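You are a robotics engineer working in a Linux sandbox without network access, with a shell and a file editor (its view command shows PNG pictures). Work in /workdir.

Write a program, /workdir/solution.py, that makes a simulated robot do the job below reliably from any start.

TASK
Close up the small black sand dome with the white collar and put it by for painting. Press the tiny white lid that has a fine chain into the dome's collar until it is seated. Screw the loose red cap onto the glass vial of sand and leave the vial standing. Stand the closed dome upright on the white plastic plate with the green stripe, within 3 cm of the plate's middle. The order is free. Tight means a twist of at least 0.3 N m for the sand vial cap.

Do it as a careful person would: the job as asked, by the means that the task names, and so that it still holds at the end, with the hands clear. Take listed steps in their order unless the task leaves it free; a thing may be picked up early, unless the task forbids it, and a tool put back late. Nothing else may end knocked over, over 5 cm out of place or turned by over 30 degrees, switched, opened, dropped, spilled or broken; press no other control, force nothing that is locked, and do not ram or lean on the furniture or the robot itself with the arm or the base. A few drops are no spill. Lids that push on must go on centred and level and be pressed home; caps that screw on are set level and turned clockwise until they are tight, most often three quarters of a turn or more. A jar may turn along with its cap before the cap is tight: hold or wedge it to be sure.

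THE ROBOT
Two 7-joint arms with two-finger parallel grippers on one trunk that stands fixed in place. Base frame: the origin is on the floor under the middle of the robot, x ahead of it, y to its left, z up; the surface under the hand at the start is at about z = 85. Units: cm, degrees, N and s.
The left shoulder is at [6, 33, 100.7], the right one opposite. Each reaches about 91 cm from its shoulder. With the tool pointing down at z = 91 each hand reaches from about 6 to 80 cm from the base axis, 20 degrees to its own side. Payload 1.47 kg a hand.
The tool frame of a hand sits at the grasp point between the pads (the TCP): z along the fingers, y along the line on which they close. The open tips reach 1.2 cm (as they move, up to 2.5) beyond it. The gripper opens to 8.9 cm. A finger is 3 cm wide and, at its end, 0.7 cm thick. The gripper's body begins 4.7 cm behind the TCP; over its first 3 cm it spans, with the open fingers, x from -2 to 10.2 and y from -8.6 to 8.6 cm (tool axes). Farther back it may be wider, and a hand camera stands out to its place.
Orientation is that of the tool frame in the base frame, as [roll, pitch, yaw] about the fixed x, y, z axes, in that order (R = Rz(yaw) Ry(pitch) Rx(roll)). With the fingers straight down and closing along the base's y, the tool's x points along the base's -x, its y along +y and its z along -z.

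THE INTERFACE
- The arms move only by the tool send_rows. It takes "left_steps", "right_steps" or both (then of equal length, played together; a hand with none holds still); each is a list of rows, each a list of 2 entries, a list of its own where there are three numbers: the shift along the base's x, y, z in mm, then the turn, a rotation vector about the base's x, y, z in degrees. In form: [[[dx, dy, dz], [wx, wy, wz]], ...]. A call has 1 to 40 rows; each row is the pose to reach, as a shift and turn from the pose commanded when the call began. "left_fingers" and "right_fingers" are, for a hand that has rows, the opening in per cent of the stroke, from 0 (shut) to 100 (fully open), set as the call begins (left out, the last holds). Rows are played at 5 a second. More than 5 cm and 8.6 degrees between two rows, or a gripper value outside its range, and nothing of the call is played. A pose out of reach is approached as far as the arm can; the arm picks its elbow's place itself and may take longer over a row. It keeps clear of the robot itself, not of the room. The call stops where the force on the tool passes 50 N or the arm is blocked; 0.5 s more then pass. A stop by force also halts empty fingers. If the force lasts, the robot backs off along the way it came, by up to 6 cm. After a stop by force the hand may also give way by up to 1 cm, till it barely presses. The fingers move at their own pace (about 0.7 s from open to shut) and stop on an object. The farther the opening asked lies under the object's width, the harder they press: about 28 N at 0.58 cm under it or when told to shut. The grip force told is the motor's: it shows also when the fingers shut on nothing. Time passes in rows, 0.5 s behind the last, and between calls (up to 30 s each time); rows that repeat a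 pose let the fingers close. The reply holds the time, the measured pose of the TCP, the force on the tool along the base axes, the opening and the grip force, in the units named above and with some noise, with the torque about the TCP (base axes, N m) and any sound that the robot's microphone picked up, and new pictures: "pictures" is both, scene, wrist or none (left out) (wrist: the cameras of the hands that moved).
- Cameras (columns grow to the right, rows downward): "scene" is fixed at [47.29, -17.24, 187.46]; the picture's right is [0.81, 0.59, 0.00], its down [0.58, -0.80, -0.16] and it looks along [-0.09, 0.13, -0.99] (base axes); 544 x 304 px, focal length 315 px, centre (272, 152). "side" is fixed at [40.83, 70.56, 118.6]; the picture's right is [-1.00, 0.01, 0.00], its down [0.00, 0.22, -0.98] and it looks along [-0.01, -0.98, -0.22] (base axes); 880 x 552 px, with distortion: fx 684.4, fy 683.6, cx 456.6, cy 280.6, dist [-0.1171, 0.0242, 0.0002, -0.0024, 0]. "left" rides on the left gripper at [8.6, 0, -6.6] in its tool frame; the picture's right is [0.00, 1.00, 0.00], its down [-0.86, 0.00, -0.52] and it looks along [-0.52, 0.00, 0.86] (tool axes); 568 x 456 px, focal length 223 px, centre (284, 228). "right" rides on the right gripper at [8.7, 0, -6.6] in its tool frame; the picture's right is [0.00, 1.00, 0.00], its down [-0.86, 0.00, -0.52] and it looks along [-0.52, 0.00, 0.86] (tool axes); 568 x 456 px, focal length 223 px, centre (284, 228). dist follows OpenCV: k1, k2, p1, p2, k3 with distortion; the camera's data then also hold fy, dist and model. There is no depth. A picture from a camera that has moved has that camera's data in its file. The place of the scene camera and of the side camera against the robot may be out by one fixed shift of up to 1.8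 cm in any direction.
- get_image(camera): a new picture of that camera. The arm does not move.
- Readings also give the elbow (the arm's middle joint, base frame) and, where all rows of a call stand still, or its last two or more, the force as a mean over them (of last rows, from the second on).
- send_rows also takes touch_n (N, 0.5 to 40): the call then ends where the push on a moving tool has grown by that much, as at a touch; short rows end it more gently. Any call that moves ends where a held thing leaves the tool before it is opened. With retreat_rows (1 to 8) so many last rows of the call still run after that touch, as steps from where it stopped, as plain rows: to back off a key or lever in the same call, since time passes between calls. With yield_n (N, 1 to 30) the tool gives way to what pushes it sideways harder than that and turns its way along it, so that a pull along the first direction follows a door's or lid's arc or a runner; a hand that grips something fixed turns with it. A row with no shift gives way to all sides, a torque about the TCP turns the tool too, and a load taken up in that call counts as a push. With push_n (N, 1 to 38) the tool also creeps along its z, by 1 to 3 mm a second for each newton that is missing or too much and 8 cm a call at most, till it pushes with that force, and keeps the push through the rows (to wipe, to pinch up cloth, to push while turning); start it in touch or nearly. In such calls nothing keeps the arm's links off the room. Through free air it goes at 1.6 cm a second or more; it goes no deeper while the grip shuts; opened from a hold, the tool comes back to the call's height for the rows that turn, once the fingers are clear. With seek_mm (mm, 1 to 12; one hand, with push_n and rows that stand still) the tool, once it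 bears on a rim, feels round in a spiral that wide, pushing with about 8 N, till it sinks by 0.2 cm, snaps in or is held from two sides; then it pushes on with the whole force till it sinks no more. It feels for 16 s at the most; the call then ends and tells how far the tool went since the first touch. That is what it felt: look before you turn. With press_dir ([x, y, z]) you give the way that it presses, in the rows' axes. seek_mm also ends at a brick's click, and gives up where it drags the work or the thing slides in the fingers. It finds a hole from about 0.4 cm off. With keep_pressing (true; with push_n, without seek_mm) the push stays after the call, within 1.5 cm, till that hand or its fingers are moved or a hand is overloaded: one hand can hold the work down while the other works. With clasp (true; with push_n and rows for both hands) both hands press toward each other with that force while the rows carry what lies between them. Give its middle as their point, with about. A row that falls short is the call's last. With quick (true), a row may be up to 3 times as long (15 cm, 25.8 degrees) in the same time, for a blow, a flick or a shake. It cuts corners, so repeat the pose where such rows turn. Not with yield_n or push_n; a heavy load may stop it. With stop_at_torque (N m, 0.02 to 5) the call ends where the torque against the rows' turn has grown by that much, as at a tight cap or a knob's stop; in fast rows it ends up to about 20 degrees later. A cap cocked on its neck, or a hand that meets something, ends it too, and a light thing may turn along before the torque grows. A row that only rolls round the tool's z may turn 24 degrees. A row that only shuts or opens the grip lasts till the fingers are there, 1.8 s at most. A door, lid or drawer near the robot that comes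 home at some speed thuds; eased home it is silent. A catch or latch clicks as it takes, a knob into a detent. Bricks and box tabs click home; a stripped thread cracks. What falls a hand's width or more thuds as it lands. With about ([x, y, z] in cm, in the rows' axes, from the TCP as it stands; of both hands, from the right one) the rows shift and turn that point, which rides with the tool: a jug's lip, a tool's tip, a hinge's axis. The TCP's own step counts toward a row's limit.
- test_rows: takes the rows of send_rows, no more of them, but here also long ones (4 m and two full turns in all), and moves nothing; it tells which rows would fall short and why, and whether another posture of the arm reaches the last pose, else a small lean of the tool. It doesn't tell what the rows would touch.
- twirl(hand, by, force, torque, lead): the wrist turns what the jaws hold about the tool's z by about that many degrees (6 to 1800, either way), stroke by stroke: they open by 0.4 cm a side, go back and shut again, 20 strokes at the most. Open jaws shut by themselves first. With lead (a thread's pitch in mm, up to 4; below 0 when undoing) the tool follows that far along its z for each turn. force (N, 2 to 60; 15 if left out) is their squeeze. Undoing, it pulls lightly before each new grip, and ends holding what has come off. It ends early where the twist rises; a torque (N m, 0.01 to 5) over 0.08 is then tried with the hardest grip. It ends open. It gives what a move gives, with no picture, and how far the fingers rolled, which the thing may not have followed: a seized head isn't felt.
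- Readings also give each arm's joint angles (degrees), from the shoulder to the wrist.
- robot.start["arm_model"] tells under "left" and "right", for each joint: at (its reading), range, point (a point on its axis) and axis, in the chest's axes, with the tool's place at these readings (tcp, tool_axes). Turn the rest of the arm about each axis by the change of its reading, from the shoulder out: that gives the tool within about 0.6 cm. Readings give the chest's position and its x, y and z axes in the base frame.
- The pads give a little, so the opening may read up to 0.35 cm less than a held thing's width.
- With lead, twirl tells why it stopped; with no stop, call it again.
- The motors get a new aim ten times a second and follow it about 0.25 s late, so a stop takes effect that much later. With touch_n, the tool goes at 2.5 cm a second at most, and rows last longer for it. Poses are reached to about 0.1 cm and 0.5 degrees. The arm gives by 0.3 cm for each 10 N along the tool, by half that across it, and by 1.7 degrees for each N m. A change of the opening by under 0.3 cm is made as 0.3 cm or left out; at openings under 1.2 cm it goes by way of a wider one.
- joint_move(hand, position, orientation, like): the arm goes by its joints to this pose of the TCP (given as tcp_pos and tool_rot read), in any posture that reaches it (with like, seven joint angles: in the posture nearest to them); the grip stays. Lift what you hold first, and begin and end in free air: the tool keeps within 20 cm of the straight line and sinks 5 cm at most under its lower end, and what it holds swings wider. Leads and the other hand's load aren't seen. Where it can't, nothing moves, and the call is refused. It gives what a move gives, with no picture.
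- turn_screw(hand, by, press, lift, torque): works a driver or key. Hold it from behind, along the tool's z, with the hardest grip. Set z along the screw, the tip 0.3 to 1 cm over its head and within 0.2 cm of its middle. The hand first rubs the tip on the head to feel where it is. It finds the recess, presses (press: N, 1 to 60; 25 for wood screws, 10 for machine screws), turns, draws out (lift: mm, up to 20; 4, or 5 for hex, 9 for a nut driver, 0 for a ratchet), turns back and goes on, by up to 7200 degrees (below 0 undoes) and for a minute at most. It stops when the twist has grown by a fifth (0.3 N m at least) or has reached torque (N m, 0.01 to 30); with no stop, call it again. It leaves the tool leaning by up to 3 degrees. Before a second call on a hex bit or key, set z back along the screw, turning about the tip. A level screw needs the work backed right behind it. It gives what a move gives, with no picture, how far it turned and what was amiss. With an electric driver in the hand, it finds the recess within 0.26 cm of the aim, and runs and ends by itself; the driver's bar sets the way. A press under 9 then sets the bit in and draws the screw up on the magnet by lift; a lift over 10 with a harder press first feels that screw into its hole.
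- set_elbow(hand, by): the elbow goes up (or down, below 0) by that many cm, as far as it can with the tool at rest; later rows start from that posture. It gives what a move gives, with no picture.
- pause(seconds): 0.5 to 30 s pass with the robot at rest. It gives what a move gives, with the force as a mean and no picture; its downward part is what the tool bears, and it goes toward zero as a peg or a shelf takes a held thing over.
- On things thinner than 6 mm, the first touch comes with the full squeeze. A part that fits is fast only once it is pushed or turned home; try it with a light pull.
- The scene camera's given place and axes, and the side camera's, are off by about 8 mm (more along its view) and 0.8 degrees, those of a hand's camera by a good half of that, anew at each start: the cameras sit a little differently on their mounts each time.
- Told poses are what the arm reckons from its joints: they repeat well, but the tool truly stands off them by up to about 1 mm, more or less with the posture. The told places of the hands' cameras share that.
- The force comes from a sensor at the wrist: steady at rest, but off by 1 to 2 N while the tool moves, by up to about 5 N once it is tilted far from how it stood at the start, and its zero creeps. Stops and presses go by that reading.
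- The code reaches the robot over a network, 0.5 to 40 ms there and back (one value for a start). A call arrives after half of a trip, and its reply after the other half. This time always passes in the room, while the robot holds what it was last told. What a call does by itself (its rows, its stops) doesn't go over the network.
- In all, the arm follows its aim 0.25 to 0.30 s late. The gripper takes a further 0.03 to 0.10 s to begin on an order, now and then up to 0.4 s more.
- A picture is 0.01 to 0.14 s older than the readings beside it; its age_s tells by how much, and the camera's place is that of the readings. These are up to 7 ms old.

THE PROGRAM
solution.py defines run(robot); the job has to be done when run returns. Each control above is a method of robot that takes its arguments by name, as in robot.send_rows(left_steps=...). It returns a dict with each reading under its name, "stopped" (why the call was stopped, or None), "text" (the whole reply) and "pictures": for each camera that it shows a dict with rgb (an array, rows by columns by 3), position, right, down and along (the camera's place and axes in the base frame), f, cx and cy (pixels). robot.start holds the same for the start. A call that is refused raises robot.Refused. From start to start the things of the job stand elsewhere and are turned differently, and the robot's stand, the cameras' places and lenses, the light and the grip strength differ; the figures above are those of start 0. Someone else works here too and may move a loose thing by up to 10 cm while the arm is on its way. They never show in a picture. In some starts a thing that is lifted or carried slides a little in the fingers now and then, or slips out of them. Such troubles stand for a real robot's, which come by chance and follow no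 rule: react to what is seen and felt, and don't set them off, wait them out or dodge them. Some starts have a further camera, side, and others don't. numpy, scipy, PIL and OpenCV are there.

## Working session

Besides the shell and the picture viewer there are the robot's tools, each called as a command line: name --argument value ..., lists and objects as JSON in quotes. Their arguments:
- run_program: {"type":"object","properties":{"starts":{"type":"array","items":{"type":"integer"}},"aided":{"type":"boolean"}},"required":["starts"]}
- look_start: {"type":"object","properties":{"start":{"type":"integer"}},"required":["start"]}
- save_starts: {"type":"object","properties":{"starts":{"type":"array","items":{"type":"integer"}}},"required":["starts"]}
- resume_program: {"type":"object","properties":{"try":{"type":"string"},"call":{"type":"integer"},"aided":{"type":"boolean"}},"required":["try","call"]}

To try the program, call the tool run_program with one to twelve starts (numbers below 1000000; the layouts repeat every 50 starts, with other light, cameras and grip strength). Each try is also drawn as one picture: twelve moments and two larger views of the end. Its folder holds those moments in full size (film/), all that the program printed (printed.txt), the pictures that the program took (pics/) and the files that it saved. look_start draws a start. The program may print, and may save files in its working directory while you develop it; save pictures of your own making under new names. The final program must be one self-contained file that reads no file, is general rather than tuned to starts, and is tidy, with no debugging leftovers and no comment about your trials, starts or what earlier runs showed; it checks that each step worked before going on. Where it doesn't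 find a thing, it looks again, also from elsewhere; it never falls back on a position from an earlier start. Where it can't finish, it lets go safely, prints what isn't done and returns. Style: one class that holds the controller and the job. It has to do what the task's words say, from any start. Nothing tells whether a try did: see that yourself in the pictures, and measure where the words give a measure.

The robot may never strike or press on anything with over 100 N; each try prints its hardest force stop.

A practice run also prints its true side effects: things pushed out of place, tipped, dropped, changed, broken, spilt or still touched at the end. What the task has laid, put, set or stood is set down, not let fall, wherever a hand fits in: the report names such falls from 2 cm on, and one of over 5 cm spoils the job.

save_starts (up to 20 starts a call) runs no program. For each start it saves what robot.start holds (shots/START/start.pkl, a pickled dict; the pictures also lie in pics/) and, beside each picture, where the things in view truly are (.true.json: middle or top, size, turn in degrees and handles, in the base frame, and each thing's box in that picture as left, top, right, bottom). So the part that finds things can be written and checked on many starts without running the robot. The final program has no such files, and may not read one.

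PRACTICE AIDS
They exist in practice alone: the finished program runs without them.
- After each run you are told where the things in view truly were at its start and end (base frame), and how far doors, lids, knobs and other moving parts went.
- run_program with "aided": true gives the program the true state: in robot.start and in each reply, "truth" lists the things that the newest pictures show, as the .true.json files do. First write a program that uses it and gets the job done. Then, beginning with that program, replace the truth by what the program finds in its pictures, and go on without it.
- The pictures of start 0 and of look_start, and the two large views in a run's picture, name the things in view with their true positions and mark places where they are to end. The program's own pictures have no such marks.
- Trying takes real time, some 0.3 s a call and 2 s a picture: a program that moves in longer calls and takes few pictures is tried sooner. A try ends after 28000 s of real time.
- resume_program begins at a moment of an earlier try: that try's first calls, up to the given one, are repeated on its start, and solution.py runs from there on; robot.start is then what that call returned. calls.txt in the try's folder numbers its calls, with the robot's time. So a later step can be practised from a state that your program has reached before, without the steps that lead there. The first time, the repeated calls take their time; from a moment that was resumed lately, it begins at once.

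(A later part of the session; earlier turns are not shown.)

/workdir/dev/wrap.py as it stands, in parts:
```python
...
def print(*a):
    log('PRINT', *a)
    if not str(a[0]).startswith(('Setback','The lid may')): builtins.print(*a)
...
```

View /tmp/endsheet2.png

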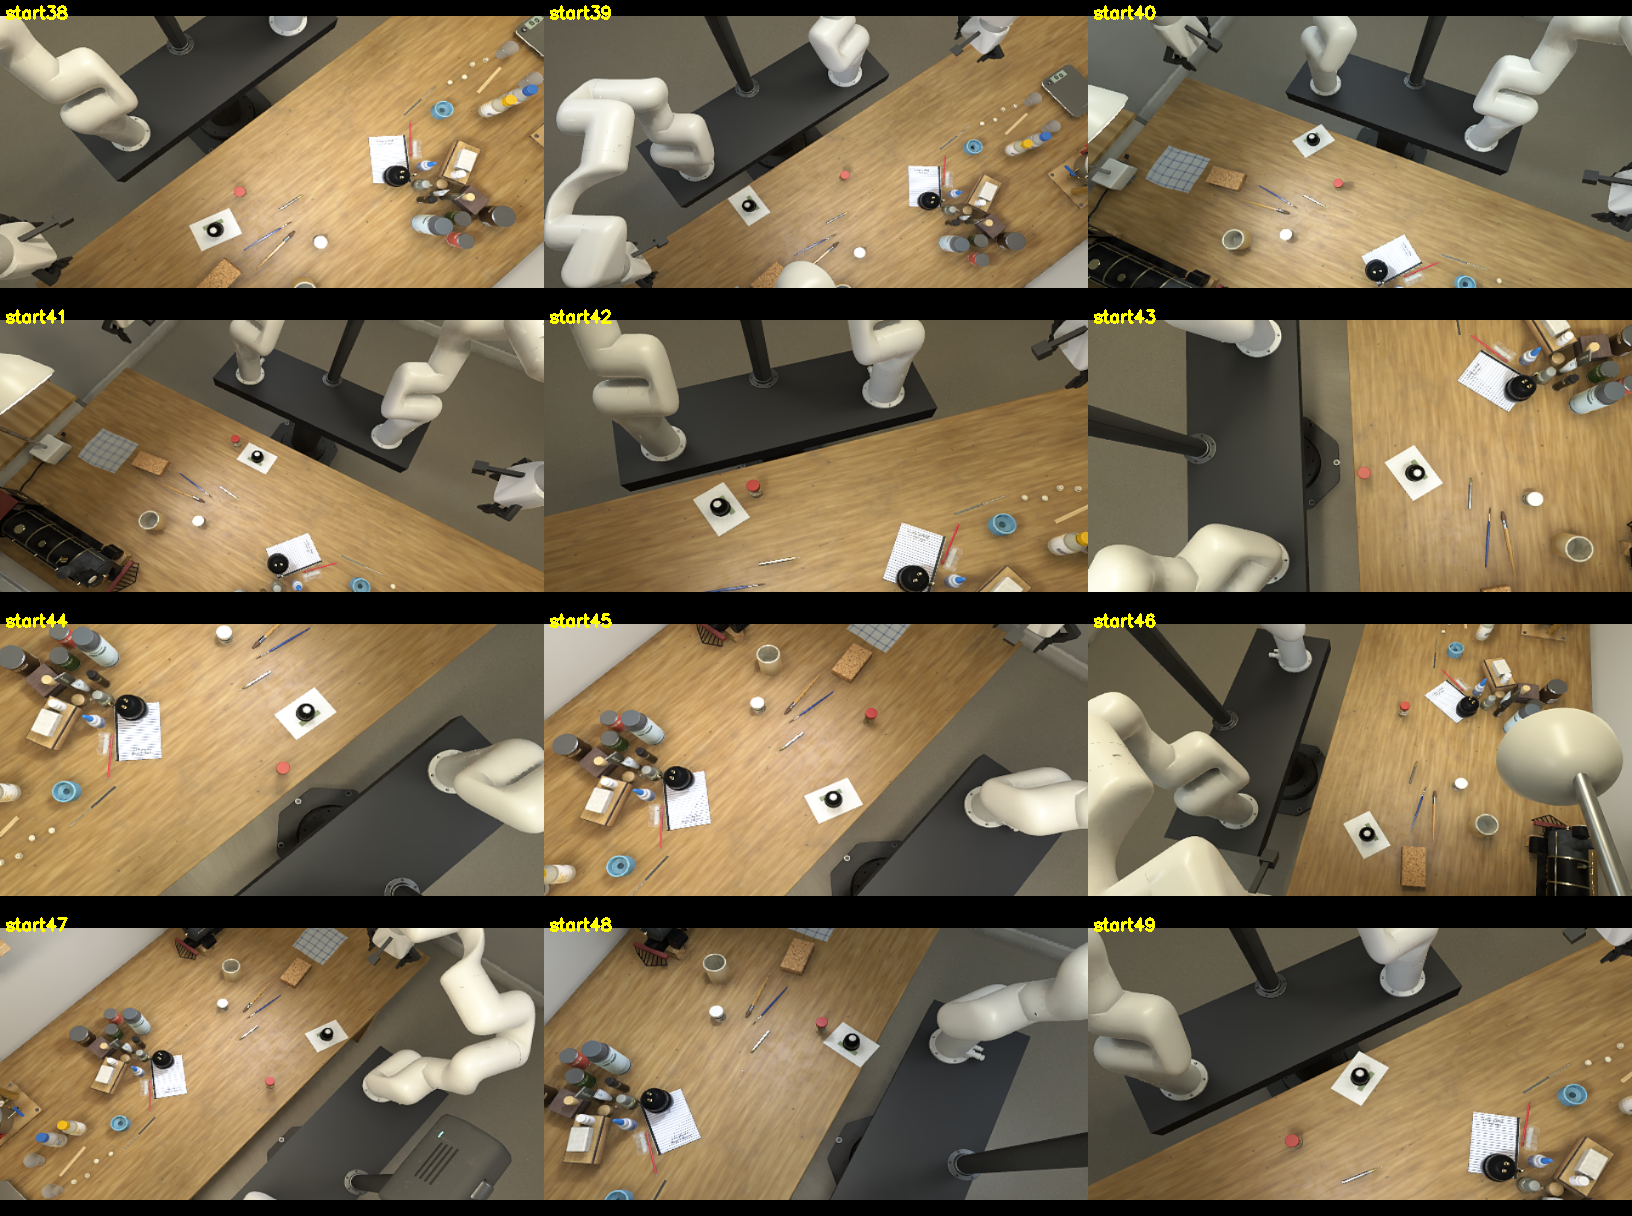

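View /tmp/s42.png

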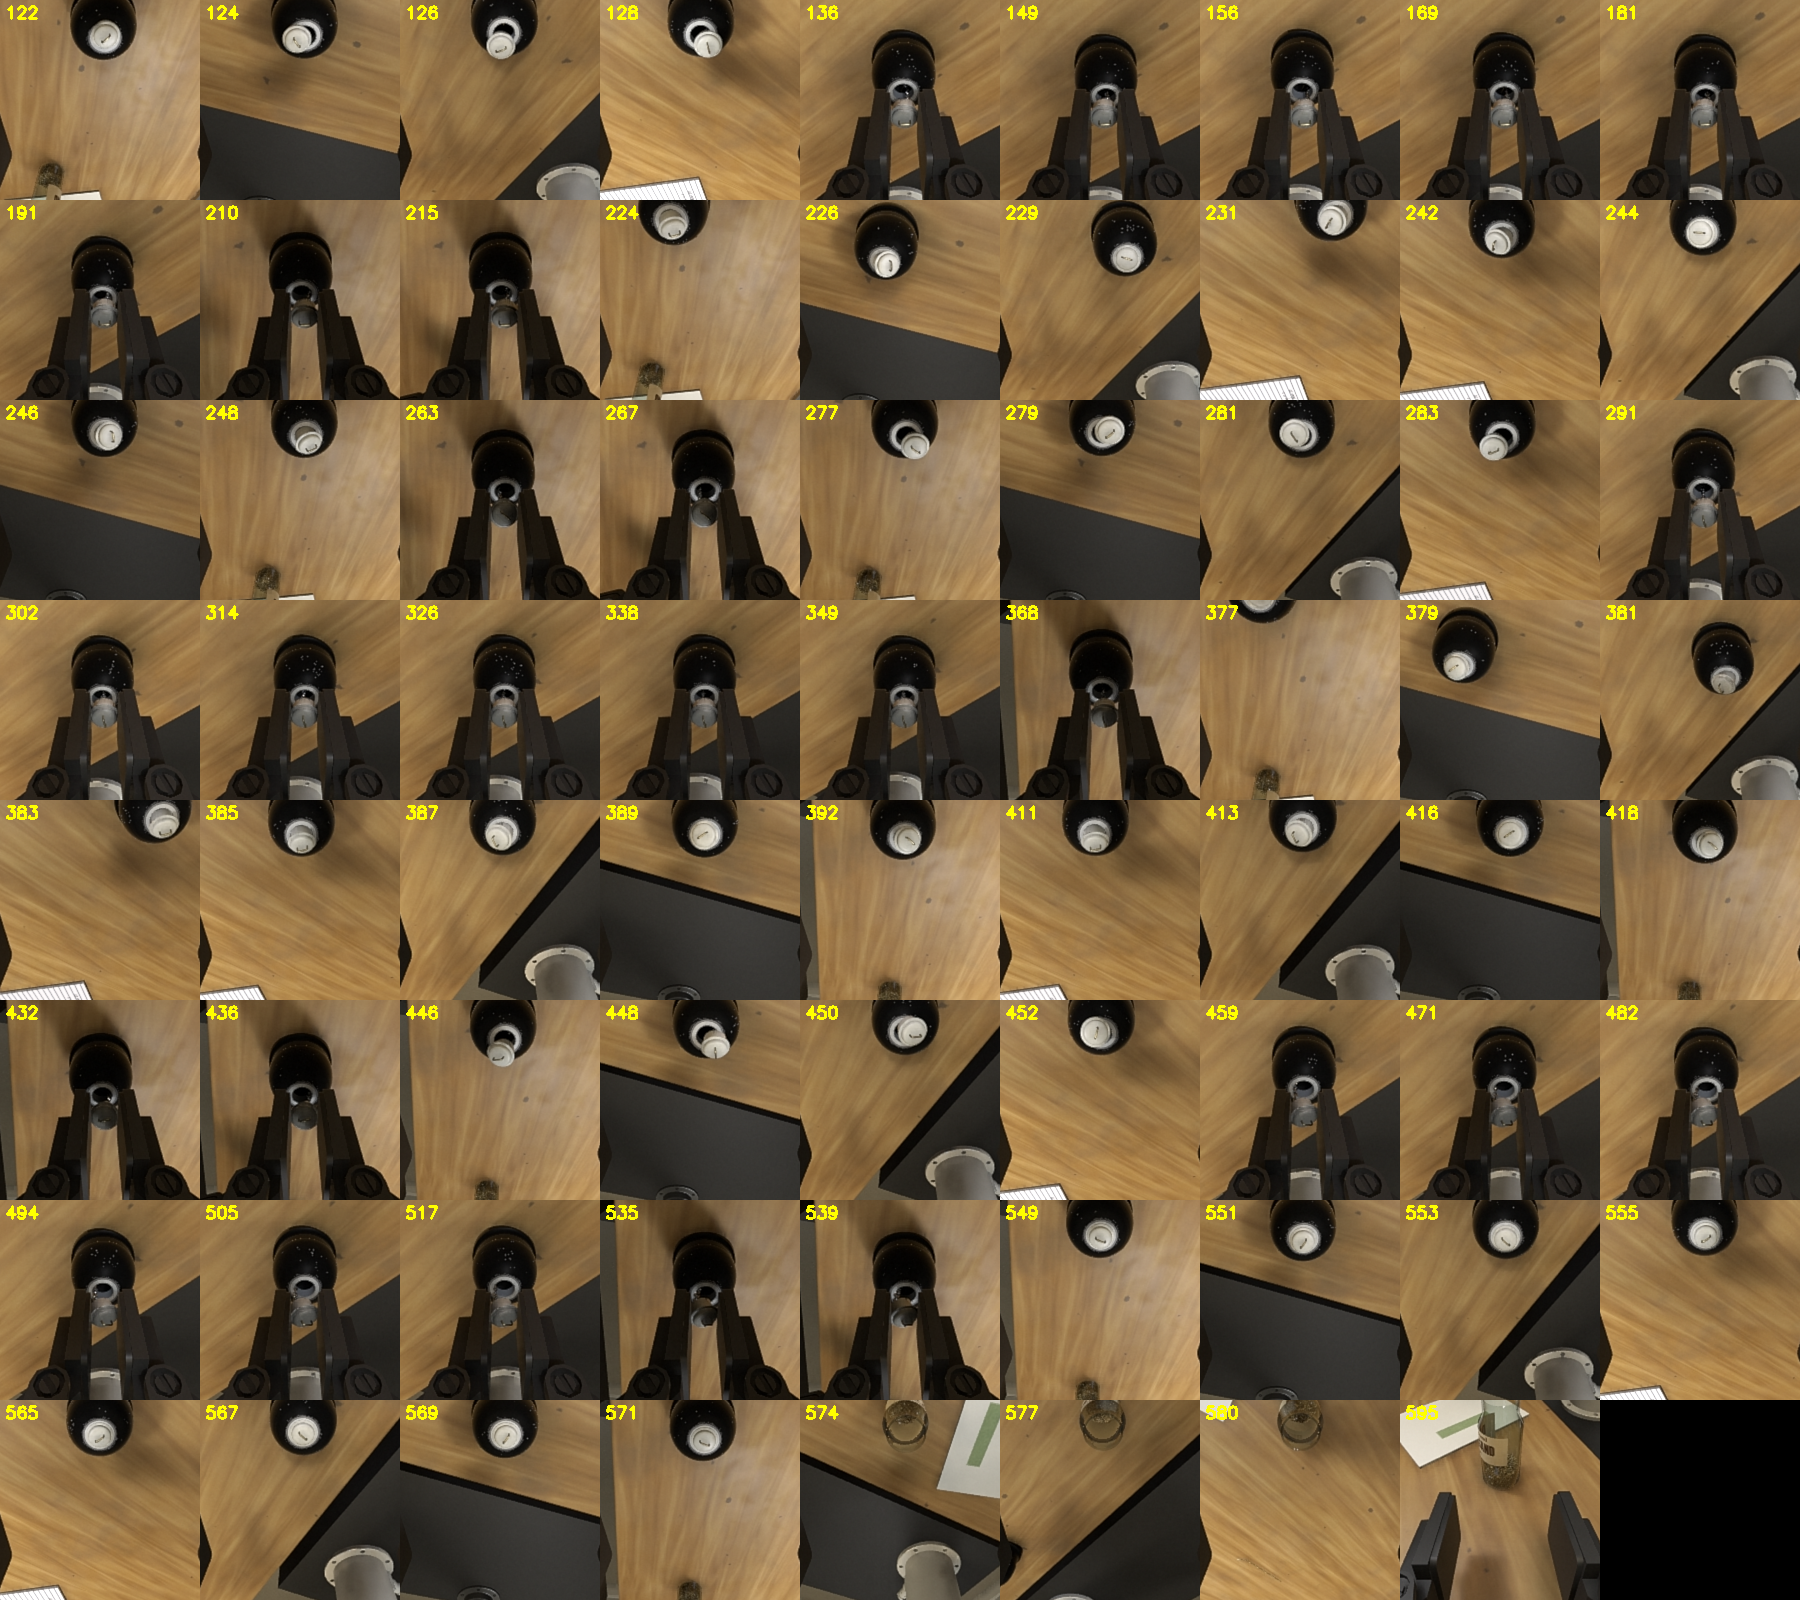

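```bash
cd /workdir; md5sum solution.py; python3 -c "import ast;t=ast.parse(open('solution.py').read());print([ (type(n).__name__,getattr(n,'name','')) for n in t.body if isinstance(n,(ast.ClassDef,ast.FunctionDef))])"; grep -n -E "open\(|imread|imwrite|pickle|json|truth|np\.load|np\.save|time\.sleep|TODO|debug" solution.py; echo "--- prints"; grep -n "print(" solution.py; echo "--- comments"; grep -n "#" solution.py
```

```text
2ec1656463a9661335bd2fec19cd25ae  solution.py
[('FunctionDef', 'unit'), ('FunctionDef', 'heading'), ('FunctionDef', 'attitude'), ('FunctionDef', 'tip_reach'), ('FunctionDef', 'gripper_boxes'), ('ClassDef', 'Job'), ('FunctionDef', 'run')]
--- prints
1159:            print(f"The lid {'snapped in and ' * snapped}stands {height:.2f} cm over the collar.")
1199:            print(f"The dome stands {off:.1f} cm from the plate's middle.")
1276:                        print(f"The cap holds against a twist of {twist:.2f} N m.")
1350:                print(f"Setback: {trouble}")
1367:        print("Not done: " + "; ".join(undone) + "." if undone else "All done.")
--- comments
19:# Where the left hand looks over the bench from, as x, y, yaw and lean; the right hand mirrors it.
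22:# Turned shapes as (height along the axis, radius), in cm.
31:# lies: the ways a thing may rest, as the shape to fit, its stuff, the height of its origin and its tilt;
32:# merit: the least fit that is believed; hang: how far it reaches below its origin when carried;
33:# depth: how far the finger tips go past its origin.
41:# The height and the yaws of the tool for a close look, where more than a plain one is needed.
43:CHAIN = 3.2  # from the lid's flange to the middle of the bar at the chain's end
44:PLUG = 0.68  # from the lid's flange to its lower face
45:LID_YAW = 280  # of the left tool while the right camera watches the lid
46:# Two ways for the bar through the collar: along the bar in half lengths, height, and cm a row.
49:# The way of the lid's low edge into the collar: ahead of its middle, height, tilt in degrees, and the most push.
113:    # ---- the arms ----
235:    # ---- pictures and the cameras' mounts ----
347:    # ---- the relief of the table ----
505:    # ---- finding the things ----
587:    # ---- fitting shapes to the pictures ----
640:    # ---- locating ----
771:    # ---- picking up and setting down ----
919:    # ---- the lid ----
1205:    # ---- the vial ----
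1319:    # ---- the whole job ----
```

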